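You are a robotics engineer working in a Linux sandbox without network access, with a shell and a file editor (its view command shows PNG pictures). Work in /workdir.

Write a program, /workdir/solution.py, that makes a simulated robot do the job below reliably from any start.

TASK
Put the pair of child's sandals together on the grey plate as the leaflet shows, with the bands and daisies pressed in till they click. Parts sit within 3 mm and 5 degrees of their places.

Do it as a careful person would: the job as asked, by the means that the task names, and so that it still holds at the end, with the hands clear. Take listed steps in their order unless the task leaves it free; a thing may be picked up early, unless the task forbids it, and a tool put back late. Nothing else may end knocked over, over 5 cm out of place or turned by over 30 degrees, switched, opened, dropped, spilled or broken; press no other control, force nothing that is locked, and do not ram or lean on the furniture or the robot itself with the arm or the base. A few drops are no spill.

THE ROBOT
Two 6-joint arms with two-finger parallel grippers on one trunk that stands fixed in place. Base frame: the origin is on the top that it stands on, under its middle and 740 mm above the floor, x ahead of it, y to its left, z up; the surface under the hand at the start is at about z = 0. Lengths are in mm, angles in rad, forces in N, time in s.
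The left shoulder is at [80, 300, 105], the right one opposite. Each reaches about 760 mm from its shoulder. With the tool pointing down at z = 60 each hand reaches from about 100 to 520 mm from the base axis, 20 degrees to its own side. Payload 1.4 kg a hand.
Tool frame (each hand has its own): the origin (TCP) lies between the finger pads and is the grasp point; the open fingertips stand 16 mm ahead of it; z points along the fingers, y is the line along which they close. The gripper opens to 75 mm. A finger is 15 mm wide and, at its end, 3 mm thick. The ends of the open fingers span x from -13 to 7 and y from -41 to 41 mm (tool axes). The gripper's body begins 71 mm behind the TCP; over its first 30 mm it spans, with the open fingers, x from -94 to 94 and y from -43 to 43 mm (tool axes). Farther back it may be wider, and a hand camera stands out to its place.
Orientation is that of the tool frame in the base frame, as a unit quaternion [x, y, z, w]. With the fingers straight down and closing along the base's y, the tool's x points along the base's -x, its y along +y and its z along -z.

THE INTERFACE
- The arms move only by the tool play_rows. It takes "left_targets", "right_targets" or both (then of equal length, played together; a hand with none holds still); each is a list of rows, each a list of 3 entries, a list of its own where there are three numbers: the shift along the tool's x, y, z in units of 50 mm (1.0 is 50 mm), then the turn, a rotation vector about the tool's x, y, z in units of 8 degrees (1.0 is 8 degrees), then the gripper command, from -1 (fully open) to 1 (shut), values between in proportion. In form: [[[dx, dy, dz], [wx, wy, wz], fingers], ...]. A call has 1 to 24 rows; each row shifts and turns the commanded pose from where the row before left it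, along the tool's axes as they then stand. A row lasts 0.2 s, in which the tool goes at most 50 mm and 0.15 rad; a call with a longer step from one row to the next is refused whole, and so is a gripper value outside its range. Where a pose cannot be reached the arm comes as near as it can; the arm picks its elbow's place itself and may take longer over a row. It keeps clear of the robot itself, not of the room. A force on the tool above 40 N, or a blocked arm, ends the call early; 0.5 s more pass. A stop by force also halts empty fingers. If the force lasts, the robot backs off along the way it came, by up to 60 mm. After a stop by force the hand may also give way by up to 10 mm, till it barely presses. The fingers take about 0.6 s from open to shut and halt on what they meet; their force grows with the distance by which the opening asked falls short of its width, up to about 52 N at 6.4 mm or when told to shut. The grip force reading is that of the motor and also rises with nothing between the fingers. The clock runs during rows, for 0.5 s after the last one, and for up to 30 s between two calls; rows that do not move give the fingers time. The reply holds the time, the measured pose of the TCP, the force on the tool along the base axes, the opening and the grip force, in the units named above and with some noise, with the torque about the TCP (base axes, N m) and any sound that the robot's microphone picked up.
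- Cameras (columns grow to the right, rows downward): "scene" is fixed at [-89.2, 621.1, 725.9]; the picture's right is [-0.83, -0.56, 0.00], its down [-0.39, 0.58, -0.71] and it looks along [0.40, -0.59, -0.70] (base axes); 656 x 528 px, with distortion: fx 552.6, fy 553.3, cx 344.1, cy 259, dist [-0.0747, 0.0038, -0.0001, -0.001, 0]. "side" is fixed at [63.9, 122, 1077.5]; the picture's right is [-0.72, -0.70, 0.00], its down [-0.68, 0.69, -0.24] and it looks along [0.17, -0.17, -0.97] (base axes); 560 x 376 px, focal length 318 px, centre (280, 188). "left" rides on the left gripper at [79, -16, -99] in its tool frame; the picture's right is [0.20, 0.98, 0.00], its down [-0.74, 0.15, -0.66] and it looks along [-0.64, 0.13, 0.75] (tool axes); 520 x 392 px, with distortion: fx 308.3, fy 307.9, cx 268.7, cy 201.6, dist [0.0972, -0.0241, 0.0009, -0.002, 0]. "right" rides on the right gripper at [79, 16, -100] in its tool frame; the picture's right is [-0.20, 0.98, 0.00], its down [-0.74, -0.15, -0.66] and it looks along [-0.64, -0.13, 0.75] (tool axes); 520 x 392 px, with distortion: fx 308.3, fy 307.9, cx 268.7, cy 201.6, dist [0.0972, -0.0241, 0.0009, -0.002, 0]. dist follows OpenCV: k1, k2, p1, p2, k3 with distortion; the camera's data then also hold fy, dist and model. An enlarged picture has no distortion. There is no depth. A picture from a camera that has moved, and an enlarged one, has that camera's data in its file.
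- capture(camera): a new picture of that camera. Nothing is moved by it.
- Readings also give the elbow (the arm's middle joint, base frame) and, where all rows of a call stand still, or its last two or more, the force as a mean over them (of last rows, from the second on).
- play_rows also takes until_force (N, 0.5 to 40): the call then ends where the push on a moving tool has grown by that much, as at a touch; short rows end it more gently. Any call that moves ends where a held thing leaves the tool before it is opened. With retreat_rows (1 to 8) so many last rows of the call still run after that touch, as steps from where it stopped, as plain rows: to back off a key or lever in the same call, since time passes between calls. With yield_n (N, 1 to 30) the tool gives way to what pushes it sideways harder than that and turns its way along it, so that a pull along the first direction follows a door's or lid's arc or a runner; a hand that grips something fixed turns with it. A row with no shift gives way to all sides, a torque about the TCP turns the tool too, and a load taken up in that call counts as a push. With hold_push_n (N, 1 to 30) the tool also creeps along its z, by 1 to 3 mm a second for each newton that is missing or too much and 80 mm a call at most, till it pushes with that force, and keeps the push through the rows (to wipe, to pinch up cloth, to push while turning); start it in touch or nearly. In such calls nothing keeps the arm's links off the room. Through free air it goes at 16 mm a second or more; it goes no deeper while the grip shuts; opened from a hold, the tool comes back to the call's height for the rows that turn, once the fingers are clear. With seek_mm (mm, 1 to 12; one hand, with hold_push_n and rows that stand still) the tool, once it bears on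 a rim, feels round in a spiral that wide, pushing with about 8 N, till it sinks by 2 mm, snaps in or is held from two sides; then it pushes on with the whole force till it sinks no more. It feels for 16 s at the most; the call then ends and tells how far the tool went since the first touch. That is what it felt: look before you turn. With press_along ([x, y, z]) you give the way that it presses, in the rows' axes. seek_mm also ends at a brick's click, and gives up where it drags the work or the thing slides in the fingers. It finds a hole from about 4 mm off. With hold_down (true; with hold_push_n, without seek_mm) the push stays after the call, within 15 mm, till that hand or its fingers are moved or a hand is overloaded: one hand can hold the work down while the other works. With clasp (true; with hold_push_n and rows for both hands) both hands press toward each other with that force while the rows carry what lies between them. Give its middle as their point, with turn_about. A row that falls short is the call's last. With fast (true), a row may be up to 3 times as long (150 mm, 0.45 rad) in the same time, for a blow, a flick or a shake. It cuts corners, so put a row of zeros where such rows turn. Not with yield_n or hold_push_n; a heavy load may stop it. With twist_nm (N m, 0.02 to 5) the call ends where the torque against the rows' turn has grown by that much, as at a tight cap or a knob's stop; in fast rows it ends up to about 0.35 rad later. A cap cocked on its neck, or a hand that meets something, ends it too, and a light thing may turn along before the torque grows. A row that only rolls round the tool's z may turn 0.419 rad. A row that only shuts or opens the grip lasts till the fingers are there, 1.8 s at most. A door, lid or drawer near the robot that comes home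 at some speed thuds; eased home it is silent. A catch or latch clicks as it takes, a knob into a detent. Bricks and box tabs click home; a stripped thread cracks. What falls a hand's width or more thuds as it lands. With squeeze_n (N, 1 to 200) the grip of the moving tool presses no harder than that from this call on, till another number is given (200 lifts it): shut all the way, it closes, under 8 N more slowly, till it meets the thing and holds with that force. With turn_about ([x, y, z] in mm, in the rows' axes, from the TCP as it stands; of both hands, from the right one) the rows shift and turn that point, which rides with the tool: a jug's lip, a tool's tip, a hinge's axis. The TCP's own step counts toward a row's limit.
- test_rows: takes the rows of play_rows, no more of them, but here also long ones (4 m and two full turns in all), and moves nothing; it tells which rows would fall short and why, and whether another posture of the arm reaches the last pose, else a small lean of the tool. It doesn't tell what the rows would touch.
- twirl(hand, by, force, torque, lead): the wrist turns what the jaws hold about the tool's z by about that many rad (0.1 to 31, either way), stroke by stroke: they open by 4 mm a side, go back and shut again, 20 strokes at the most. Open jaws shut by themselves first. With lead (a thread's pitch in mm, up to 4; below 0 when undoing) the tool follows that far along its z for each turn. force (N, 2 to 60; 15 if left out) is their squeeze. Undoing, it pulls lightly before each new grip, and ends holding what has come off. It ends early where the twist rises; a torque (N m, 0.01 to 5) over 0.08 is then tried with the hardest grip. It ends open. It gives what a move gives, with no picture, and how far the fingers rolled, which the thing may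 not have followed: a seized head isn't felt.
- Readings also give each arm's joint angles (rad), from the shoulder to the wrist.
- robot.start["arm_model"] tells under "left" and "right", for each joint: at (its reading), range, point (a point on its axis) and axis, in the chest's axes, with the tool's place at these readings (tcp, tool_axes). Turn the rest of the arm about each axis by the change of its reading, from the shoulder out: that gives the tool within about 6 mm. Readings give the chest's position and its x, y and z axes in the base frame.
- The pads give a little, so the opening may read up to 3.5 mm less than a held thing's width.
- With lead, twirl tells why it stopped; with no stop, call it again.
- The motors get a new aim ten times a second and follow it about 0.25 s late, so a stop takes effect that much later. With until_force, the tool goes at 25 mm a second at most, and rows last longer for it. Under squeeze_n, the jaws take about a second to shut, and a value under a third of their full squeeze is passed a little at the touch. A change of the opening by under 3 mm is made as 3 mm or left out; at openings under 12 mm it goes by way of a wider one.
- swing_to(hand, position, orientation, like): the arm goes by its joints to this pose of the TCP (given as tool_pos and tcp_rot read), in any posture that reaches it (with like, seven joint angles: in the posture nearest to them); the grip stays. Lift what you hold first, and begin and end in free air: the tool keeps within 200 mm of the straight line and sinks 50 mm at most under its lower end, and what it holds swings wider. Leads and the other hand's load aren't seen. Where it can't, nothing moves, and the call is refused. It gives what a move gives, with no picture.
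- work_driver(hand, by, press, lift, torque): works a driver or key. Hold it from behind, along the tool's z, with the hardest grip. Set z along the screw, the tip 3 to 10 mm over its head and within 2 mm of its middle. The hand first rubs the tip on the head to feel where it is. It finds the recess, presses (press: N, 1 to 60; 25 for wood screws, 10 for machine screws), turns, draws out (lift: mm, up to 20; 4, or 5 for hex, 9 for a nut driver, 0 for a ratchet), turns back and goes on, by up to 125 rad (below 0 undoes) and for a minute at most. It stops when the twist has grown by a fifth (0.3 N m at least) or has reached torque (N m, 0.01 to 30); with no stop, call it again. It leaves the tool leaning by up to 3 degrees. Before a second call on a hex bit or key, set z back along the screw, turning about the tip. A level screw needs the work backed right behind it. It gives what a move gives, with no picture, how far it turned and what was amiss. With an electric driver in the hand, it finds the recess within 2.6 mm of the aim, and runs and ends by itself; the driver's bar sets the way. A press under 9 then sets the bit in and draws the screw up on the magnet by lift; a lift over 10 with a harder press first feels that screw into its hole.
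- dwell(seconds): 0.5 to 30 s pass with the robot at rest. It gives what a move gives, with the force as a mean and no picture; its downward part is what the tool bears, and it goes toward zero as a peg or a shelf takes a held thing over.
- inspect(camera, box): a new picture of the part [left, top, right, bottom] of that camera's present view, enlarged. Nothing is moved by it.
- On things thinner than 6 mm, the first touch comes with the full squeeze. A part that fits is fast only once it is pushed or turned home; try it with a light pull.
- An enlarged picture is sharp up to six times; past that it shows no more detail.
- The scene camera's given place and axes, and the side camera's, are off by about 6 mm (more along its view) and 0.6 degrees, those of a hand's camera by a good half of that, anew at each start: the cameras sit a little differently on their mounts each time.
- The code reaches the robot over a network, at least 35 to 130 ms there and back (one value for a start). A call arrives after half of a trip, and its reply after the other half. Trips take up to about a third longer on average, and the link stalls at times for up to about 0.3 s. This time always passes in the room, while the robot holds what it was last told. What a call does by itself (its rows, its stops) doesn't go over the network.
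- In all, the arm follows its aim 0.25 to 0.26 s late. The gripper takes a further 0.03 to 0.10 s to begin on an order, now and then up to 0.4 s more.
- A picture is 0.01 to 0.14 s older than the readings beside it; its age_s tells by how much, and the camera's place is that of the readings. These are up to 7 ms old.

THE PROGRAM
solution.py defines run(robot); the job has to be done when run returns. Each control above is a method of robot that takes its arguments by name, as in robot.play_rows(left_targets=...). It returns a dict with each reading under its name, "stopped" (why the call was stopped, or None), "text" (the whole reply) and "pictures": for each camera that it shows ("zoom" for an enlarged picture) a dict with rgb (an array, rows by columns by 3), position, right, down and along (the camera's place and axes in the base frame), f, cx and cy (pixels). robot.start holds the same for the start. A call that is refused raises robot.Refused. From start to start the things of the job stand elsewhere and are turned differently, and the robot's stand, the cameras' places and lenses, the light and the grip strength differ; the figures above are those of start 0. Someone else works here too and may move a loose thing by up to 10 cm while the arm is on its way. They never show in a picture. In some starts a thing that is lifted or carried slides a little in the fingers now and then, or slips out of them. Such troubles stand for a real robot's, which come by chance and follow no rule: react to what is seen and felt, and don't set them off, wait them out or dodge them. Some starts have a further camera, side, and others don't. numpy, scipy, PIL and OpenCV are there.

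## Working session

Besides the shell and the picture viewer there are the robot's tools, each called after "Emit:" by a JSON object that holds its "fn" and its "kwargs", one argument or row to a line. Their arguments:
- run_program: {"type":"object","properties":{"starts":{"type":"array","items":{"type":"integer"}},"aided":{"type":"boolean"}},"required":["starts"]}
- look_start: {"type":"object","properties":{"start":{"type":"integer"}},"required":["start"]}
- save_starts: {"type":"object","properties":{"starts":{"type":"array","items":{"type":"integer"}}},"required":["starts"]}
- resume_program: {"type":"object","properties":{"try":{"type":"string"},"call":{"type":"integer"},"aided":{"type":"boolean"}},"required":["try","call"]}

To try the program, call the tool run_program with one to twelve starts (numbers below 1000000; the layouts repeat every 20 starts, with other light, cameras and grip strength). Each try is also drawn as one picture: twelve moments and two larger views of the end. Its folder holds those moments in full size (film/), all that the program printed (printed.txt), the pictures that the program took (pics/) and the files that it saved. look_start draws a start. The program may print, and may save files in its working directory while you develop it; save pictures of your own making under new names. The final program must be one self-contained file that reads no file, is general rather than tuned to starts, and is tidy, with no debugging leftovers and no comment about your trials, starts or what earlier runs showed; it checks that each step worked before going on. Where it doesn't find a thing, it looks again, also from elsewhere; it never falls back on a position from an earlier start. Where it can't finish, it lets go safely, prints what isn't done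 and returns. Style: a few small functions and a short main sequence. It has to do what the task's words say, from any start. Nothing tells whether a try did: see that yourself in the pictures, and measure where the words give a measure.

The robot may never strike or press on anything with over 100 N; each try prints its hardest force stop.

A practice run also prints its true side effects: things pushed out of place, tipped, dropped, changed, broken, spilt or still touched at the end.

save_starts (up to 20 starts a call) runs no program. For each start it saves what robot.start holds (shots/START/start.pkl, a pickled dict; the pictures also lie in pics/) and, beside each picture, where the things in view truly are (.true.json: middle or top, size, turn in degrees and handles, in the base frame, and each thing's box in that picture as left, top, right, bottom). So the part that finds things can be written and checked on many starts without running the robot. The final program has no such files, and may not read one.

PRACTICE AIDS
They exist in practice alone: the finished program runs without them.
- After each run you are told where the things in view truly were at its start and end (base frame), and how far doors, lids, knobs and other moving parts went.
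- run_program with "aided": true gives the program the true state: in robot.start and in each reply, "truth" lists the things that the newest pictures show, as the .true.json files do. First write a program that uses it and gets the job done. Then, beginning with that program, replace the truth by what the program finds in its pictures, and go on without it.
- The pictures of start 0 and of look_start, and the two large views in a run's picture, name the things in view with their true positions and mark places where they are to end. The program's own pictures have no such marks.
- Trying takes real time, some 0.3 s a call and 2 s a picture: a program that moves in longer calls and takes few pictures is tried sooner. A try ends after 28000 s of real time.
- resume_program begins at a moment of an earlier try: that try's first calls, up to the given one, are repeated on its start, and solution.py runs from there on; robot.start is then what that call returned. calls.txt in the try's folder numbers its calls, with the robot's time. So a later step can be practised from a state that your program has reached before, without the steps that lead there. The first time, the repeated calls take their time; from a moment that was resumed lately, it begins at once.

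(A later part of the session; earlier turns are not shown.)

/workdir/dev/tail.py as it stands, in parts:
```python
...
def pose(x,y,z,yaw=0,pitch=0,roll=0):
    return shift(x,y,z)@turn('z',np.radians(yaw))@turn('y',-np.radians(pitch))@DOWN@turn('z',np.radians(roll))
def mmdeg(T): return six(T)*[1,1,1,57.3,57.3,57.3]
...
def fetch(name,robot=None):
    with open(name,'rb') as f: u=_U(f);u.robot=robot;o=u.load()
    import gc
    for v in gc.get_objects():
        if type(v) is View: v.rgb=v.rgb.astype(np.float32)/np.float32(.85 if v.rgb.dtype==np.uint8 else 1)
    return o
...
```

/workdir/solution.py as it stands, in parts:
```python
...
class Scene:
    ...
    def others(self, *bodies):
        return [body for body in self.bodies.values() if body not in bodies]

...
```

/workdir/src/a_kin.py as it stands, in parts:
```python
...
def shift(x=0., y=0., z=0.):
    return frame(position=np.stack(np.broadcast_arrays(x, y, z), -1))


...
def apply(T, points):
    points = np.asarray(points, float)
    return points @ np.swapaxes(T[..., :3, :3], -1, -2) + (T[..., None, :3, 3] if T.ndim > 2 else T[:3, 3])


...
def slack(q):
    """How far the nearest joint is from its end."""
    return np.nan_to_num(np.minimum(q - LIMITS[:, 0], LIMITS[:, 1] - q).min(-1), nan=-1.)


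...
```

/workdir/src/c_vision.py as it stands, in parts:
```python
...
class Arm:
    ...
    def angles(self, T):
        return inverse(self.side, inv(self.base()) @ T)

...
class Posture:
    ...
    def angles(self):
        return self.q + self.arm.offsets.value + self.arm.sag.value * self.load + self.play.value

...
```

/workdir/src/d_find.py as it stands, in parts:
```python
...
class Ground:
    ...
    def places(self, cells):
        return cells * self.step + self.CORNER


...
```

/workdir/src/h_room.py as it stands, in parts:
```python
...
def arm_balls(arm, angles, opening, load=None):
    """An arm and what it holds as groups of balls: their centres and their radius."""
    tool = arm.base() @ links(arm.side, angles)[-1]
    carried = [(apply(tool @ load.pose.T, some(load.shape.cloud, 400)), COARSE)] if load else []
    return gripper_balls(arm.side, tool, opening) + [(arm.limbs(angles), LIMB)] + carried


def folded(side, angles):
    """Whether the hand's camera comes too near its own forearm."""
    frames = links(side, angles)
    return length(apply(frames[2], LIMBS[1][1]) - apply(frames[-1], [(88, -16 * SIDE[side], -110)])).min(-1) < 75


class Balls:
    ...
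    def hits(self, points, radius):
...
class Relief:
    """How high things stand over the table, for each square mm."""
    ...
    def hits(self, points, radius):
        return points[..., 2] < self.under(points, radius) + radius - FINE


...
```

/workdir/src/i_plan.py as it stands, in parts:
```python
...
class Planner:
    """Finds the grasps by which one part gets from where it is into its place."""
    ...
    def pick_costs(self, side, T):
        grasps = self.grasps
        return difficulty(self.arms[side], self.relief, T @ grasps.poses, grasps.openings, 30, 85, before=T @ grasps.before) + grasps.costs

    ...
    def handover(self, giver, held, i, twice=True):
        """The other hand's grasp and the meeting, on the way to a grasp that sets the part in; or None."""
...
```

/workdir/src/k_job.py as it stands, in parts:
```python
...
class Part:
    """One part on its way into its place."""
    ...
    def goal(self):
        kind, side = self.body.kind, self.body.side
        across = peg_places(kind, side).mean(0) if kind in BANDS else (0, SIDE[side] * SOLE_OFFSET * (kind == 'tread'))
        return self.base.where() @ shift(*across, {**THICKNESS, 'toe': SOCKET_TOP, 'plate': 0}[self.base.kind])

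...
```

Emit:
{"fn": "resume_program", "kwargs": {
  "try": "runs/035_start10",
  "call": 833,
  "aided": true
}}

```text
start 10: the program ran to its end; ended at 1052 s after 120 calls; force stops 0; side effects: none; picture: runs/036_start10/film.png
truly, at the start (base frame, mm): sandal assembly plate middle [330.0, -75.0, 8.0], turned -90.0 degrees; left sandal tread middle [275.0, 54.0, 26.0], turned 42.0 degrees; left cork platform middle [323.0, 207.0, 23.0], turned 0.0 degrees; left footbed middle [323.0, 307.0, 19.0], turned 0.0 degrees; right sandal tread middle [269.0, -236.0, 26.0], turned -179.0 degrees; right cork platform middle [317.0, -365.0, 23.0], turned 3.0 degrees; right footbed middle [322.0, -465.0, 19.0], turned 3.0 degrees; instep band middle [478.0, 372.0, 13.0], turned -114.0 degrees; middle band middle [501.0, 103.0, 32.0], turned 0.0 degrees; left toe band middle [546.0, 220.0, 25.0], turned 86.0 degrees; daisy stud middle [462.0, 93.0, 15.0], turned -29.0 degrees; instep band middle [553.0, -469.0, 8.0], turned -166.0 degrees; middle band middle [490.0, -252.0, 32.0], turned 3.0 degrees; right toe band middle [495.0, -362.0, 31.0], turned 3.0 degrees; daisy stud middle [453.0, -300.0, 17.0], turned -92.0 degrees; right sandal parts board middle [359.0, -363.0, 11.0], turned -87.0 degrees
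truly, at the end (base frame, mm): sandal assembly plate middle [330.0, -75.0, 8.0], turned -90.0 degrees; left sandal tread middle [330.0, -25.0, 21.0], turned 0.0 degrees; left cork platform middle [330.0, -24.0, 21.0], turned 0.0 degrees; left footbed middle [330.0, -24.0, 31.0], turned 0.0 degrees; right sandal tread middle [331.0, -123.0, 21.0], turned -1.0 degrees; right cork platform middle [332.0, -123.0, 21.0], turned -1.0 degrees; right footbed middle [331.0, -123.0, 31.0], turned -1.0 degrees; instep band middle [324.0, -20.0, 51.0], turned 0.0 degrees; middle band middle [364.0, -24.0, 43.0], turned 0.0 degrees; left toe band middle [547.0, 200.0, 13.0], turned -32.0 degrees; daisy stud middle [462.0, 93.0, 15.0], turned -29.0 degrees; instep band middle [325.0, -127.0, 51.0], turned -1.0 degrees; middle band middle [365.0, -124.0, 43.0], turned -1.0 degrees; right toe band middle [494.0, -362.0, 31.0], turned 2.0 degrees; daisy stud middle [453.0, -301.0, 17.0], turned -93.0 degrees; duster middle [264.0, 455.0, 19.0], its own corners [[333.0, 500.0, 1.0], [312.0, 426.0, 18.0], [174.0, 404.0, 1.0], [177.0, 486.0, 11.0]], 24% lying open
t') t=889
[833] pick toe left left [-0.   0.  21.7] 16.0 tilt 22.0 at [540. 222.  17.   8.   5.  86.]
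[839]  refine 1 toe 0.01/1 [0.5, -3.1, -0.1, 0.2, 0.1, -1.7]
[839]  refine 2 toe 0.12/16 [-0.1, -3.7, -0.1, 1.8, 0.5, -2.7]
[842] TROUBLE it is not where it should be None
[852] TROUBLE no grasp reaches it None
[861] TROUBLE no grasp reaches it None
[870] TROUBLE no grasp reaches it None
[879] TROUBLE no grasp reaches it None
[888] TROUBLE no grasp reaches it None
[897] TROUBLE no grasp reaches it None
[906] TROUBLE no grasp reaches it None
[915] TROUBLE no grasp reaches it None
[924] TROUBLE no grasp reaches it None
[933] TROUBLE no grasp reaches it None
[942] TROUBLE no grasp reaches it None
STOPPED the left toe could not be set in: it would not go home
.                                                                           
.                                                                           
.                                                                           
.                                                                           
.                                                                           
.                                                                           
.                                                                           
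.                                                                           
.                                                                           
.                                                                           
.                                                                           
.                                                                           
.                                                                           
.                                                                           
.                                                                           
.                                                                           
.                                                                           
.                                                                           
.                                                                           
.                                                                           
.                                                                           
.                                                                           

clicks 4 troubles 12 errors 0 heard []
```

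```bash
cd /workdir/dev; sed -i "s/print(('.'+' '\*75+'\\\\n')\*22)/print('.'+' '*1700)/" devrun.py; grep -n "1700" devrun.py | cut -c1-60; cat > v18.py <<'E'
from lib import *
import lib,collections
for n in (852,861,870):
    hands=fetch(f'/workdir/runs/036_start10/t{n}.pkl');sc=hands.scene;rig=hands.rig
    b=sc.bodies['toe','left'];R=Relief(sc.others(b));part=Part(hands,'toe','left');T=b.pose.T
    c=apply(T,b.shape.corners);print(mmdeg(T),c.min(0),c.max(0),T[:3,:3].T.round(2).tolist())
P=Planner(rig,b,part.goal(),R);G=P.grasps;arm=rig.arms['left']
c=P.pick_costs('left',T);print('finite',np.isfinite(c).sum(),len(c))
for i in np.flatnonzero(np.isfinite(c))[:10]: print(' ok',i,G.places[i],G.widths[i],c[i],P.handover('left',G.poses[i],i) is not None)
poses=T@G.poses;ways=[arm.angles(X) for X in (poses,T@G.before,shift(z=30)@poses)]
spare=np.min([arm.slack(a) for a in ways],0);tilt=np.degrees(np.arccos(-poses[:,2,2]))
for i in np.flatnonzero((spare>.0)&(tilt<85)):
    o=[]
    for w in ways[:2]:
      for k,(ce,r) in enumerate(arm_balls(arm,w[i:i+1],G.openings[i])):
        h=R.hits(ce,r)[0]
        if h.any(): o.append((k,int(h.sum()),ce[0][h].mean(0).round().tolist()))
    if sum(x[1] for x in o)<25: print(i,G.places[i].round(),G.widths[i],round(tilt[i]),spare[i].round(2),folded('left',ways[0][i]),o)
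E
python v18.py | head -50
```

```text
65:    print('.'+' '*1700)
[542.93 209.15  14.41  93.41 -61.41  53.39] [507.69 178.52  -1.8 ] [578.4  225.14  28.  ] [[0.33, -0.22, 0.92], [-0.94, -0.17, 0.29], [0.09, -0.96, -0.27]]
[542.96 210.79  15.82  91.39 -60.25  54.25] [507.72 180.15   0.1 ] [578.43 226.57  29.6 ] [[0.33, -0.19, 0.93], [-0.94, -0.16, 0.3], [0.09, -0.97, -0.23]]
[542.62 210.13  15.18  63.46  96.44 -69.33] [507.4  179.49  -0.75] [578.09 226.1   28.77] [[-0.32, 0.21, -0.92], [0.94, 0.17, -0.29], [0.1, -0.96, -0.25]]
finite 0 1955
163 [  4. -30.   7.] 3.15 47 0.01 False [(0, 19, [502.0, 197.0, 20.0])]
200 [  4. -30.   7.] 3.15 31 0.02 False [(0, 14, [501.0, 200.0, 20.0])]
202 [  4. -30.   7.] 3.15 45 0.29 False [(0, 20, [501.0, 200.0, 19.0])]
```

```bash
cd /workdir; ls; wc -l src/*; cat dev/cfg.json; cat build.sh final.sh
```

```text
build.sh
dev
final.sh
mo.py
mont.py
pics
runs
shots
show_starts.py
solution.py
src
start0
sub.py
  127 src/a_kin.py
  219 src/b_shapes.py
  379 src/c_vision.py
  189 src/d_find.py
  125 src/e_robot.py
   74 src/f_scene.py
   91 src/g_survey.py
  142 src/h_room.py
  180 src/i_plan.py
  157 src/j_hands.py
  225 src/k_job.py
   30 src/l_main.py
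 1938 total
{"cp":["035_start10",833],"last":11}
#!/bin/bash
# usage: build.sh [dev files...]
cd /workdir; cat src/[a-z]_*.py "$@" > solution.py; python -m pyflakes solution.py 2>/dev/null | head; python -c "import ast;ast.parse(open('solution.py').read())"
#!/bin/bash
cd /workdir; cat src/[a-z]_*.py | grep -v '#D$' > solution.py; python -c "import ast;ast.parse(open('solution.py').read())"; grep -n -i -E "dbg|debug" solution.py; wc solution.py
```

```bash
cd /workdir; cat src/i_plan.py
```

```text
# ---------------------------------------------------------------- choosing how to hold a part

TIP, STAND_OFF = 16, 35
SYMMETRY = {'daisy': 6, **dict.fromkeys(BANDS, 2), **dict.fromkeys(SOLES, 1)}
ENTRY = {'tread': 8, 'cork': 19, 'footbed': 5, 'daisy': DAISY_PEG, **dict.fromkeys(BANDS, PEG_LENGTH)}
UP = np.array([0, 0, 1.])


def grips(kind, side):
    """Where fingers may close on a part: place, closing axis, approach, depth in the hand, width, opening, cost, fit for pressing."""
    if kind in SOLES:
        closing, lowest = (-.1 * SIDE[side], 1, 0), {'tread': .7, 'cork': 3, 'footbed': -1}[kind]
        for x, rise in itertools.product((-34, -46), (0, 1.5, 3)):
            yield (x, SIDE[side] * (6.6 + .1 * x), lowest + rise), closing, -UP, TIP, 55.7, 71, .4 * rise - .005 * x, True
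    elif kind == 'daisy':
        for k, depth in itertools.product(range(6), (11, 13)):
            closing = turn('z', k * np.pi / 6)[:3, 0]
            yield UP * DAISY_THICKNESS / 2, closing, -UP, depth, 22.9 + 1.9 * (k % 2), 38, k % 2 + .15 * (depth - 11), True
    else:
        line, normals = arch(kind, side, 13)
        across = np.cross((line[-1] - line[0]), UP)
        for place, normal in zip(line[1:-1], normals[1:-1]):
            for depth, opening, cost in ((7, 31, .4), (11, 31, .65), (12.5, 24, 2)):
                yield place, across, -normal, depth, BAND_WIDTH, opening, cost + .03 * abs(place[1]), abs(place[1]) < 12
            for depth, skew in itertools.product((11, 14), (0, -.2, .2)):
                yield place, normal + (skew, 0, 0), (1, 0, 0), depth, BAND_WALL, 21, .05 * depth + 5 * abs(skew), False


def in_the_way(points, width, opening):
    """Whether points, given in the tool's frame, lie where the fingers come in or close."""
    x, y, z = np.moveaxis(points, -1, 0)
    front, back, thick = [np.interp(z, FINGER[::-1, 0], FINGER[::-1, k]) for k in (1, 2, 4)]
    beside = (abs(y) > max(width / 2 + 1.8, 6.5)) & (abs(y) < opening / 2 + thick + 2.5)
    return ((beside & (z < TIP + 1.5) & (x < front + 1.5) & (x > back - 1.5)) | (z < -55)).any(-1)


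class Grasps:
    """All ways to hold a part: the tool's poses in the part's frame, with the opening to come with."""

    def __init__(self, body):
        leans = np.arange(-24, 25, 8) if body.kind in SOLES else np.arange(-180, 180, 15)
        turns = (turn('y', leans * DEGREE)[:, None] @ turn('z', np.array([0, np.pi]))).reshape(-1, 4, 4)
        found = []
        for place, closing, approach, depth, width, opening, cost, presses in grips(body.kind, body.side):
            y = unit(np.array(closing, float))
            x = unit(np.cross(y, approach))
            poses = frame(np.c_[x, y, np.cross(x, y)], place) @ turns @ shift(z=-depth)
            for T, points in zip(poses, apply(inv(poses), some(body.shape.cloud, 500))):
                if body.kind not in BANDS or not in_the_way(points, width, opening):
                    stand_off = max(STAND_OFF, TIP + 12 - points[abs(points[:, 0] + 5) < 22, 2].min())
                    found.append((T, T @ shift(z=-stand_off), width, opening, cost, presses, place))
        self.poses, self.before, self.widths, self.openings, self.costs, self.presses, self.places = map(np.array, zip(*found))


def difficulty(arm, relief, poses, openings, rise, steepest, reserve=.06, before=None):
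    """What speaks against tool poses, from which the tool also has to draw back and to rise; infinite if much."""
    ways = [arm.angles(T) for T in (poses, poses @ shift(z=-STAND_OFF) if before is None else before, shift(z=rise) @ poses)]
    spare, tilt = np.min([arm.slack(angles) for angles in ways], 0), np.arccos(np.clip(-poses[:, 2, 2], -1, 1))
    costs = np.full(len(poses), np.inf)
    for opening in np.unique(openings):
        i = np.flatnonzero((spare > reserve) & (tilt < steepest * DEGREE) & (openings == opening) & ~folded(arm.side, ways[0]))
        for angles in ways[:2]:
            i = i[clear_of([relief], arm_balls(arm, angles[i], opening))]
        tips = gripper_balls(arm.side, poses[i], opening)[0][0]
        narrow = sum((tips[..., 2] < relief.under(tips, radius)).any(-1) for radius in (3, 5))
        costs[i] = (tilt[i] / (.7 * steepest * DEGREE)) ** 2 + .04 / spare[i] + .5 * narrow
    return costs


class Planner:
    """Finds the grasps by which one part gets from where it is into its place."""

    def __init__(self, rig, body, goal, relief):
        self.arms, self.body, self.relief, self.grasps = rig.arms, body, relief, Grasps(body)
        self.goals = goal @ turn('z', np.arange(SYMMETRY[body.kind]) * 2 * np.pi / SYMMETRY[body.kind])
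        usable = np.flatnonzero(self.grasps.presses)
        self.fitting = {side: np.full(len(self.grasps.poses), np.inf) for side in SIDE}
        for side in SIDE:
            self.fitting[side][usable] = self.fit_costs(side, self.grasps.poses[usable], usable).min(0)

    def fit_costs(self, side, poses, i, raised=2, steepest=46, reserve=.08):
        """For each of the part's equal places, what speaks against setting it in with these grasps."""
        limits = self.grasps.openings[i] - 5, ENTRY[self.body.kind] + 25, steepest, reserve
        return np.array([difficulty(self.arms[side], self.relief, shift(z=raised) @ goal @ poses, *limits)
                         for goal in self.goals]) + self.grasps.costs[i]

    def pick_costs(self, side, T):
        grasps = self.grasps
        return difficulty(self.arms[side], self.relief, T @ grasps.poses, grasps.openings, 30, 85, before=T @ grasps.before) + grasps.costs

    def nearest_goal(self, side, held, i):
        """Which of the equal places suits a part that is held so, or None."""
        costs = self.fit_costs(side, held[None], [i], 4, 58, .03)[:, 0]
        return int(costs.argmin()) if self.grasps.presses[i] and np.isfinite(costs.min()) else None

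    def meeting(self, giver, held, i, j):
        """A pose of the part in free air at which the other hand can take it with grasp j, or None."""
        random, n = np.random.default_rng(0), 2500
        poses = frame(Rotation.random(n, random_state=0).as_matrix(), random.uniform((220, -100, 120), (400, 100, 230), (n, 3)))
        giving, taking = self.arms[giver], self.arms[other(giver)]
        ways = [(arm, arm.angles(poses @ G), self.grasps.openings[k]) for arm, G, k in (
            (giving, held, i), (giving, held @ shift(z=-STAND_OFF), i), (taking, self.grasps.poses[j], j), (taking, self.grasps.before[j], j))]
        spare = np.min([arm.slack(angles) for arm, angles, _ in ways], 0)
        for k in np.argsort(poses[:, 2, 3] / 600 - np.minimum(spare, .35))[:12]:
            balls = [arm_balls(arm, angles[k:k + 1], opening) for arm, angles, opening in ways]
            if (spare[k] > .1 and not any(folded(arm.side, angles[k]) for arm, angles, _ in ways)
                    and all(clear_of([self.relief], groups, 12)[0] for groups in balls)
                    and clear_of([Balls((centres[0], radius) for centres, radius in balls[0])], balls[2])[0]):
                return poses[k]
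        return None

    def takeovers(self, giver, held, i, costs, tries):
        """The grasps of the other hand, the cheapest first, that leave room for the giving one, each with a meeting."""
        grasps, giving = self.grasps, Balls(gripper_balls(giver, held, self.grasps.openings[i]))
        facing = grasps.poses[:, :3, 2] @ held[:3, 2]
        apart = (facing < .5) & ((length(grasps.places - grasps.places[i]) > 16) | (self.body.kind == 'daisy'))
        order = np.flatnonzero(apart & np.isfinite(costs))
        for j in order[np.argsort(costs[order])][:tries]:
            if clear_of([giving], gripper_balls(other(giver), between(grasps.before[j], grasps.poses[j], 4), grasps.openings[j]), 1).all():
                meeting = self.meeting(giver, held, i, j)
                if meeting is not None:
                    yield j, meeting

    def handover(self, giver, held, i, twice=True):
        """The other hand's grasp and the meeting, on the way to a grasp that sets the part in; or None."""
        taker = other(giver)
        for step in self.takeovers(giver, held, i, self.fitting[taker], 40):
            return step
        away = np.random.default_rng(0).random(len(self.grasps.costs)) + self.grasps.presses * (self.body.kind in BANDS)
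        for j, meeting in itertools.islice(self.takeovers(giver, held, i, away, 200 * twice), 12):
            if self.handover(taker, self.grasps.poses[j], j, False):
                return j, meeting
        return None

    def pick(self, shunned=()):
        """The hand and the grasp to pick the part up with."""
        costs = {side: self.pick_costs(side, self.body.pose.T) for side in SIDE}
        for side, i in shunned:
            costs[side] += 2 * (length(self.grasps.poses[:, :3, 3] - self.grasps.poses[i, :3, 3]) < 6)
        picks = sorted((cost + min(self.fitting[side][i], 4 + 4 * (self.body.kind in SOLES)), side, i)
                       for side in SIDE for i, cost in enumerate(costs[side]) if np.isfinite(cost))
        for twice, (_, side, i) in itertools.product((False, True), picks[:80]):
            if (np.isfinite(self.fitting[side][i]) or self.body.kind in SOLES
                    or self.handover(side, self.grasps.poses[i], i, twice)):
                return side, i
        raise Trouble('no grasp reaches it')

    def pressing(self):
        """The hand to push the part down with, and its nearly upright pose around the fingertips."""
        leans = (turn('y', np.pi - np.arange(0, 25, 4) * DEGREE)[:, None] @ turn('z', np.arange(12) * np.pi / 6)).reshape(-1, 4, 4)
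        crown, options = apply(self.body.pose.T, self.body.shape.crown), []
        for side, arm in self.arms.items():
            x, y, _ = crown - arm.foot[:3, 3]
            touches = turn('z', np.arctan2(y, x)) @ leans @ shift(z=-TIP)
            costs = difficulty(arm, self.relief, shift(*crown) @ touches, np.zeros(len(leans)), 30, 30) + np.hypot(x, y) / 300
            options.append((costs.min(), side, touches[costs.argmin()]))
        cost, side, touch = min(options)
        if np.isinf(cost):
            raise Trouble('no hand reaches it')
        return side, touch

    def resting_place(self, side, held, i, lying):
        """A level pose on an even spot at which to put the part down, if possible so that it can then be set in."""
        random, n = np.random.default_rng(0), 6000
        poses = shift(*random.uniform((150, -330), (430, 330), (n, 2)).T) @ turn('z', random.uniform(0, 2 * np.pi, n)) @ lying
        points = apply(poses, some(self.body.shape.cloud, 150))
        ground = self.relief.under(points, 5)
        poses[:, 2, 3] += (ground - points[..., 2]).max(1)
        uneven = ground.max(1) - ground.mean(1) + 2 * np.maximum(ground.max(1) - 17, 0)
        order = np.argsort(uneven + 99 * (self.arms[side].slack(self.arms[side].angles(poses @ held)) < .06))[:400]
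        costs = difficulty(self.arms[side], self.relief, shift(z=2) @ poses[order] @ held, self.grasps.openings[[i] * 400], 40, 85)
        poses = poses[order[np.isfinite(costs)]]
        for T in poses[:150]:
            if any(np.isfinite(self.pick_costs(hand, shift(z=1) @ T) + self.fitting[hand]).any() for hand in SIDE):
                return T
        if not len(poses):
            raise Trouble('there is no room to put it down')
        return poses[0]
```

```bash
cd /workdir; cat src/j_hands.py
```

```text
# ---------------------------------------------------------------- moves and looks that mind the whole table

PARKED = np.array([-.5, -.3, 1.9, 1.4, 1.57, 0])
STEADY, LYING, HELD = spread((3, 3, .8), (.3, .3, 1.5)), spread(4, 4), spread(2.5, 3)
AROUND = np.vstack([np.eye(3), -np.eye(3)])
SLIPS = [nudge(slip) for slip in np.vstack([np.eye(6), -np.eye(6), 2 * np.eye(6)[4], -2 * np.eye(6)[4]]) * spread(7, 14)]


class Hands:
    """The two hands, with what they hold and what they have to keep clear of."""

    def __init__(self, rig, scene):
        self.rig, self.scene = rig, scene

    def load(self, side):
        return next((body for body in self.scene.others() if body.holder == side), None)

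    def pose_of(self, body):
        return body.origin(self.rig.postures)

    def eye(self, side):
        return (self.rig.tool(side) @ self.rig.arms[side].mount.T)[:3, 3]

    def arm_at(self, side, T, load=None):
        return Balls(arm_balls(self.rig.arms[side], self.rig.arms[side].angles(T), self.rig.opening(side), load))

    def obstacles(self, side):
        away = other(side)
        return [Relief(self.scene.others()), self.arm_at(away, self.rig.tool(away), self.load(away))]

    def go(self, side, T, step=15):
        stopped = self.rig.go(side, T, step)
        if stopped:
            raise Trouble(stopped)

    def lift(self, side, height):
        """Raises a hand straight up, and by the shoulder alone where that is out of reach."""
        T = shift(z=height) @ self.rig.tool(side)
        stopped = self.rig.go(side, T, 8)
        if stopped == OUT_OF_REACH:
            stopped = self.rig.swing(side, [self.rig.postures[side].angles() - (0, (T - self.rig.tool(side))[2, 3] / 450, 0, 0, 0, 0)])
        if stopped:
            raise Trouble(stopped)

    def try_travel(self, side, angles, obstacles):
        """Moves an arm to joint angles if there is a free way; tells whether there was one."""
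        posture = self.rig.postures[side]
        way = free_way(posture.arm, posture.angles(), angles, obstacles, posture.opening, self.load(side))
        stopped = way and self.rig.swing(side, way)
        dbg_way(side, way)  #D
        if stopped:
            raise Trouble(stopped)
        return bool(way)

    def travel(self, side, angles):
        if length(angles - self.rig.postures[side].angles()) > .06 and not self.try_travel(side, angles, self.obstacles(side)):
            self.lift(side, 25)
            if not self.try_travel(side, angles, self.obstacles(side)):
                raise Trouble('there is no free way')

    def bring(self, side, T):
        self.travel(side, self.rig.arms[side].angles(T))

    def observe(self, side, points, distances, other_eyes, screens=(), avoided=()):
        """Brings a hand's camera to where it sees the points; tells whether there is such a place."""
        posture, obstacles = self.rig.postures[side], self.obstacles(side)
        if posture.opening < 70:
            self.rig.set_fingers(side, 75)
        for farther in (1, 1.25, 1.6):
            places = vantage(posture.arm, posture.angles(), points, [*obstacles, *screens, *avoided],
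                             [obstacles[0], *screens], np.multiply(distances, farther), other_eyes)
            if any(self.try_travel(side, angles, obstacles) for angles in itertools.islice(places, 4)):
                return True
        return False

    def pictures(self, sides, body, margin):
        points = apply(self.pose_of(body), some(body.shape.cloud, 100))
        return [self.rig.look(side, (points[:, None] + margin * AROUND).reshape(-1, 3)) for side in sides]

    def refine(self, views, body, beneath, sure):
        """Fits a body and the work beneath it to pictures; returns the share and the number of its edges that agree."""
        unknowns = [one.pose for one in [body, *beneath[:1]]]
        for pose, certainty in zip(unknowns, (sure, STEADY)):
            pose.set(pose.T, certainty)
        dbg_record(self, views, body, beneath, sure)  #D
        before = [one.origin(views[0].postures) for one in [body, *beneath]]  #D
        sightings = track(self.scene.watch(views, [body, *beneath]), unknowns + plays(views), (6, 4, 2.5, 1.5, 1))
        dbg_refine(views, [body, *beneath], before, sightings)  #D
        return support(sightings, body)

    def look_at(self, body, sides, beneath=(), sure=HELD):
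        """Corrects a body's pose from new pictures, also where it has slid a little."""
        views, expected = self.pictures(sides, body, 25 if beneath else 12), body.pose.T
        share, count = self.refine(views, body, beneath, sure)
        if share < .7:
            pivot = inv(expected) @ shift(z=10) if body.holder else shift(*body.shape.centre)
            *agreement, T = self.scene.best_fit(body, views, expected @ pivot @ SLIPS @ inv(pivot))
            if np.prod(agreement) > 1.25 * share * count:
                body.pose.T = T
                share, count = self.refine(views, body, beneath, sure)
        if share < .45 or count < 20:
            body.pose.T = expected
            raise Trouble('it is not where it should be')

    def let_go(self, side, opening):
        """Opens the fingers and draws them back."""
        body = self.load(side)
        if body:
            body.pose, body.holder, body.local = Pose(self.pose_of(body), HELD), None, np.eye(4)
        self.rig.set_fingers(side, opening)
        self.rig.go(side, self.rig.tool(side) @ shift(z=-STAND_OFF))

    def take(self, side, body, grasps, i, cameras):
        """Comes to a grasp in stages, with a look before each, and shuts the fingers."""
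        rig, width, outside = self.rig, grasps.widths[i], self.rig.tool(side)
        try:
            for sure, short, step in ((LYING, 16, 12), (HELD, 0, 9)):
                self.look_at(body, cameras, sure=sure)
                rig.go(side, self.pose_of(body) @ grasps.poses[i] @ shift(z=-short), step, until_force=12)
            dbg('closed in', werr(rig.tool(side), self.pose_of(body) @ grasps.poses[i]), rig.reply['stopped'])  #D
            rig.set_fingers(side, 0, squeeze_n=12 if body.kind in SOLES else 30)
            dbg('grip', side, 'width', rig.opening(side), 'for', width, 'force', rig.reply[side + '_grip_force'])  #D
            if not self.feels(side, width):
                raise Trouble('the fingers missed it')
        except Trouble:
            rig.set_fingers(side, grasps.openings[i])
            rig.go(side, outside)
            raise
        body.holder, body.grasp, body.pose = side, i, Pose(inv(grasps.poses[i]), HELD)
        if body.kind == 'tread':
            squash = np.clip(rig.opening(side) / (width + 1), .85, 1)
            body.local = grasps.poses[i] @ np.diag([1, squash, 1, 1]) @ body.pose.T

    def feels(self, side, width):
        return max(width - 12, .4 * width) < self.rig.opening(side) < width + 8

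    def park(self, *sides):
        for side in sides:
            self.travel(side, PARKED)

    def search(self, body):
        """Looks for a body around where it was, and then all over the table."""
        place, views, eyes = np.r_[body.pose.T[:2, 3], 20], [], []
        unknown = Balls([(place + at_height(circle(60, 8), 0), 60)])
        for side in sorted(SIDE, key=lambda side: -SIDE[side] * place[1]):
            self.park(other(side))
            for _ in range(3):
                if self.observe(side, place + at_height(circle(100), 20), (250, 350), eyes, avoided=[unknown]):
                    views.append(self.rig.look(side))
                    eyes.append(self.eye(side))
            if views and self.scene.find(body, views):
                return
        self.park(*SIDE)
        if not self.scene.find(body, look_round(self.rig)):
            raise Trouble('it is nowhere to be seen')
```

```bash
cd /workdir; cat src/k_job.py src/l_main.py
```

```text
# ---------------------------------------------------------------- the steps of the job

PROUD = {'daisy': 3.7, **dict.fromkeys(BANDS, 5), **dict.fromkeys(SOLES, 2.5)}
BASES = {'tread': 'plate', 'cork': 'tread', 'footbed': 'cork', 'daisy': 'toe', **dict.fromkeys(BANDS, 'footbed')}


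class Part:
    """One part on its way into its place."""

    def __init__(self, hands, kind, side):
        self.hands, self.rig, self.scene = hands, hands.rig, hands.scene
        self.body, self.plate = self.scene.bodies[kind, side], self.scene.bodies['plate', None]
        self.base = self.scene.bodies.get((BASES[kind], side), self.plate)
        self.clicks_before, self.shunned, self.plan, self.turned, self.pressed = np.inf, [], None, np.eye(4), 0

    def goal(self):
        kind, side = self.body.kind, self.body.side
        across = peg_places(kind, side).mean(0) if kind in BANDS else (0, SIDE[side] * SOLE_OFFSET * (kind == 'tread'))
        return self.base.where() @ shift(*across, {**THICKNESS, 'toe': SOCKET_TOP, 'plate': 0}[self.base.kind])

    def beneath(self):
        """The bodies of the work by which the part's place is seen."""
        work = [one for one in self.scene.others(self.body) if one.pose is self.plate.pose]
        covered = [(BASES[one.kind], one.side) for one in work if one.kind in SOLES]
        return [one for one in work if (one.kind, one.side) not in covered and (self.body.kind in SOLES or one.side == self.body.side)]

    def miss(self):
        """How far the part's holes or pegs are at the most beside their places, and how far above them."""
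        marks = self.body.shape.marks
        off = apply(inv(self.goal() @ self.turned) @ self.hands.pose_of(self.body), marks) - marks
        return length(off[:, :2]).max(), off[:, 2].max()

    def clicked(self):
        return self.body.kind not in SOLES and self.rig.clicks > self.clicks_before

    def is_in(self):
        beside, above = self.miss()
        return self.clicked() or (beside < 2.8 and -2.5 < above < PROUD[self.body.kind])

    def is_home(self):
        return not self.body.holder and (self.is_in() if self.body.kind in SOLES else self.clicked())

    def hinders(self, part):
        """How much of another part, or of its place, lies under this one."""
        points = apply(np.array([part.body.pose.T, part.goal()]), part.body.shape.cloud)
        return Relief([self.body]).hits(points, FINE).mean()

    def pick(self):
        hands, body, grasps = self.hands, self.body, self.plan.grasps
        side, i = self.plan.pick(self.shunned)
        dbg('pick', body.kind, body.side, side, grasps.places[i], grasps.widths[i], 'tilt', np.degrees(np.arccos(-(body.pose.T @ grasps.poses[i])[2, 2])).round(), 'at', mmdeg(body.pose.T).round())  #D
        self.shunned.append((side, i))
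        hands.park(other(side))
        self.rig.set_fingers(side, grasps.openings[i])
        hands.bring(side, body.pose.T @ grasps.before[i])
        hands.take(side, body, grasps, i, [side])
        hands.lift(side, 30)
        hands.look_at(body, [side], sure=spread(4, 8))

    def hand_over(self, j, meeting):
        hands, body, grasps = self.hands, self.body, self.plan.grasps
        giver, taker, opening = body.holder, other(body.holder), grasps.openings[body.grasp]
        dbg('hand over', grasps.places[j], grasps.widths[j], mmdeg(meeting).round())  #D
        hands.park(taker)
        hands.bring(giver, meeting @ inv(body.pose.T))
        self.rig.set_fingers(taker, grasps.openings[j])
        hands.bring(taker, hands.pose_of(body) @ grasps.before[j])
        hands.take(taker, body, grasps, j, [giver, taker])
        hands.let_go(giver, opening)
        hands.look_at(body, [giver, taker], sure=spread(4, 8))

    def put_down(self):
        hands, body, side = self.hands, self.body, self.body.holder
        lying = np.eye(4) if body.kind in SOLES else frame(hands.pose_of(body)[:3, :3])
        tool = self.plan.resting_place(side, inv(body.pose.T), body.grasp, lying) @ inv(body.pose.T)
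        dbg('put down', mmdeg(tool @ body.pose.T).round())  #D
        hands.park(other(side))
        hands.bring(side, shift(z=35) @ tool)
        self.rig.go(side, shift(z=-5) @ tool, 3, until_force=8)
        hands.let_go(side, self.plan.grasps.openings[body.grasp])

    def tool_at(self, height):
        return self.goal() @ self.turned @ shift(z=height) @ inv(self.body.pose.T)

    def hover(self):
        """Brings the part over its place and the other hand's camera beside it; returns the cameras that see it."""
        hands, body, side, entry = self.hands, self.body, self.body.holder, ENTRY[self.body.kind]
        hands.park(other(side))
        hands.bring(side, self.tool_at(entry + 24))
        points = apply(self.goal() @ self.turned @ shift(z=entry), some(body.shape.cloud, 60))
        low, *later = [hands.arm_at(side, T) for T in (self.tool_at(entry), self.tool_at(0), self.tool_at(0) @ shift(z=-STAND_OFF))]
        distances = 165 + .6 * body.shape.radius, 320
        return [side] + [other(side)] * hands.observe(other(side), points, distances, [hands.eye(side)], [low], later)

    def line_up(self, cameras, heights):
        """Brings the part just over its place in stages, with a look before each."""
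        hands, body, entry = self.hands, self.body, ENTRY[self.body.kind]
        for height in heights:
            hands.look_at(body, cameras, self.beneath())
            dbg_miss(self)  #D
            hands.go(body.holder, self.tool_at(entry + height))
        for _ in range(3):
            if self.miss()[0] > 1:
                dbg_miss(self)  #D
                hands.go(body.holder, self.tool_at(entry + heights[-1]))

    def lower(self, cameras, aside):
        """Lowers the part, at first only so far that it cannot jam; tells whether it went in."""
        body, entry = self.body, ENTRY[self.body.kind]
        for height, step in [(entry - 6.5, 10)] * (entry > 8) + [(-4, 6)]:
            self.rig.go(body.holder, shift(*aside) @ self.tool_at(height), step, until_force=11)
            dbg('in', self.rig.reply['stopped'] and self.rig.reply['stopped'][:17], self.rig.reply.get('heard'))  #D
            dbg_miss(self)  #D
            if self.clicked():
                return True
            self.hands.look_at(body, cameras, self.beneath())
            dbg_miss(self)  #D
            if height > 0 and self.miss()[1] > height + 3.5:
                return False
        return self.is_in()

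    def press(self):
        """Pushes the part down with the shut fingertips, each time harder, till it clicks."""
        hands, body = self.hands, self.body
        side, touch = self.plan.pressing()

        def tips_at(height):
            return shift(*apply(body.pose.T, body.shape.crown) + (0, 0, height)) @ touch

        hands.park(other(side))
        self.rig.set_fingers(side, 0, squeeze_n=12)
        hands.bring(side, tips_at(30))
        self.pressed += 1
        for force in (20, 26, 30):
            for height in (12, 4):
                hands.look_at(body, [side], self.beneath(), spread(1, 1.5))
                hands.go(side, tips_at(height))
            dbg('over', werr(self.rig.tool(side), tips_at(4)), self.rig.reply[side + '_ft_force'])  #D
            self.rig.go(side, tips_at(-26), 1.5, until_force=force)
            dbg('press', side, force, self.rig.reply['stopped'] and self.rig.reply['stopped'][:17], self.rig.reply.get('heard'), werr(self.rig.tool(side), tips_at(0)), self.rig.reply[side + '_ft_force'])  #D
            self.rig.go(side, tips_at(25))
            if self.clicked():
                break
        hands.look_at(body, [side], self.beneath())
        dbg_miss(self)  #D

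    def set_in(self):
        hands, body, side = self.hands, self.body, self.body.holder
        cameras = self.hover()
        for attempt, aside in enumerate([(0, 0), (0, 0), *circle(1.3, 4)]):
            self.line_up(cameras, (9, 3, 3)[attempt > 0:])
            if self.lower(cameras, aside):
                hands.let_go(side, self.plan.grasps.openings[body.grasp] - 5)
                hands.look_at(body, cameras, self.beneath())
                dbg_miss(self)  #D
                return
            hands.lift(side, ENTRY[body.kind] + 12 - self.miss()[1])
            if self.plan.nearest_goal(side, inv(body.pose.T), body.grasp) is None:
                return
        self.put_down()

    def advance(self):
        """Takes the next step that the part's state calls for."""
        body = self.body
        self.plan = Planner(self.rig, body, self.goal(), Relief(self.scene.others(body)))
        if not body.holder:
            ready = body.kind not in SOLES and self.is_in() and self.pressed < 2 * len(self.shunned)
            return self.press() if ready else self.pick()
        hold = body.holder, inv(body.pose.T), body.grasp
        k = self.plan.nearest_goal(*hold)
        if k is not None:
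            self.turned = inv(self.plan.goals[0]) @ self.plan.goals[k]
            return self.set_in()
        step = body.kind not in SOLES and self.plan.handover(*hold)
        return self.hand_over(*step) if step else self.put_down()

    def regain(self):
        """Finds out where the part is after a step has failed."""
        hands, body, side = self.hands, self.body, self.body.holder
        if side:
            self.rig.set_fingers(side, 0)
            if hands.feels(side, self.plan.grasps.widths[body.grasp]):
                return self.find_in_hand()
            hands.let_go(side, 40)
            body.pose.T[2, 3] = UNSEEN
        hands.search(body)

    def find_in_hand(self):
        hands, body, side = self.hands, self.body, self.body.holder
        hands.park(other(side))
        hands.lift(side, np.clip(140 - self.rig.tool(side)[2, 3], 0, 40))
        place = apply(self.rig.tool(side), (0, 0, 15))
        seen = hands.observe(other(side), place + 25 * AROUND, (150, 250), [hands.eye(side)], [hands.arm_at(side, self.rig.tool(side))])
        cameras = [side] + [other(side)] * seen
        try:
            hands.look_at(body, cameras, sure=spread(6, 12))
        except Trouble:
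            self.put_down()
            hands.search(body)

    def assemble(self):
        """Works on the part till it is home."""
        trouble, self.clicks_before = None, self.rig.clicks
        for _ in range(24):
            try:
                self.regain() if trouble else self.advance()
                trouble = None
            except Exception as error:
                trouble = error
                dbg_error(error)  #D
                dbg('TROUBLE', error, self.rig.reply.get('heard'))  #D
            if self.is_home() and (self.clicked() or not trouble):
                return self.join()
        if self.body.holder:
            self.put_down()
        raise Trouble(f'the {self.body.side} {self.body.kind} could not be set in: {trouble or "it would not go home"}')

    def join(self):
        """From now on the part moves with the plate."""
        goal = self.goal()
        off = six(inv(goal) @ self.hands.pose_of(self.body)) * (1, 1, 0, 0, 0, 1) * (self.body.kind in SOLES)
        self.body.local = inv(self.plate.pose.T) @ goal @ nudge(off)
        self.body.pose, self.body.holder = self.plate.pose, None


def in_order(hands):
    """The parts in the leaflet's order; of a pair, first the one that lies in the other's way."""
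    for kind in ORDER:
        first, second = [Part(hands, kind, side) for side in SIDE]
        yield from (first, second) if first.hinders(second) >= second.hinders(first) else (second, first)


def withdraw(hands):
    """Takes both hands away from the work."""
    for side in SIDE:
        with contextlib.suppress(Trouble):
            hands.park(side)


def run(robot):
    rig, hands, to_do = Rig(robot), None, list(itertools.product(ORDER, SIDE))
    try:
        hands = Hands(rig, survey(rig))
        for part in in_order(hands):
            dbg_part(part)  #D
            part.assemble()
            to_do.remove((part.body.kind, part.body.side))
        print('Both sandals are put together.')
    except Exception as error:
        dbg_error(error)  #D
        print(f'Stopped: {error}. Not done:', ', '.join(f'{side} {kind}' for kind, side in to_do))
    if hands:
        withdraw(hands)
```

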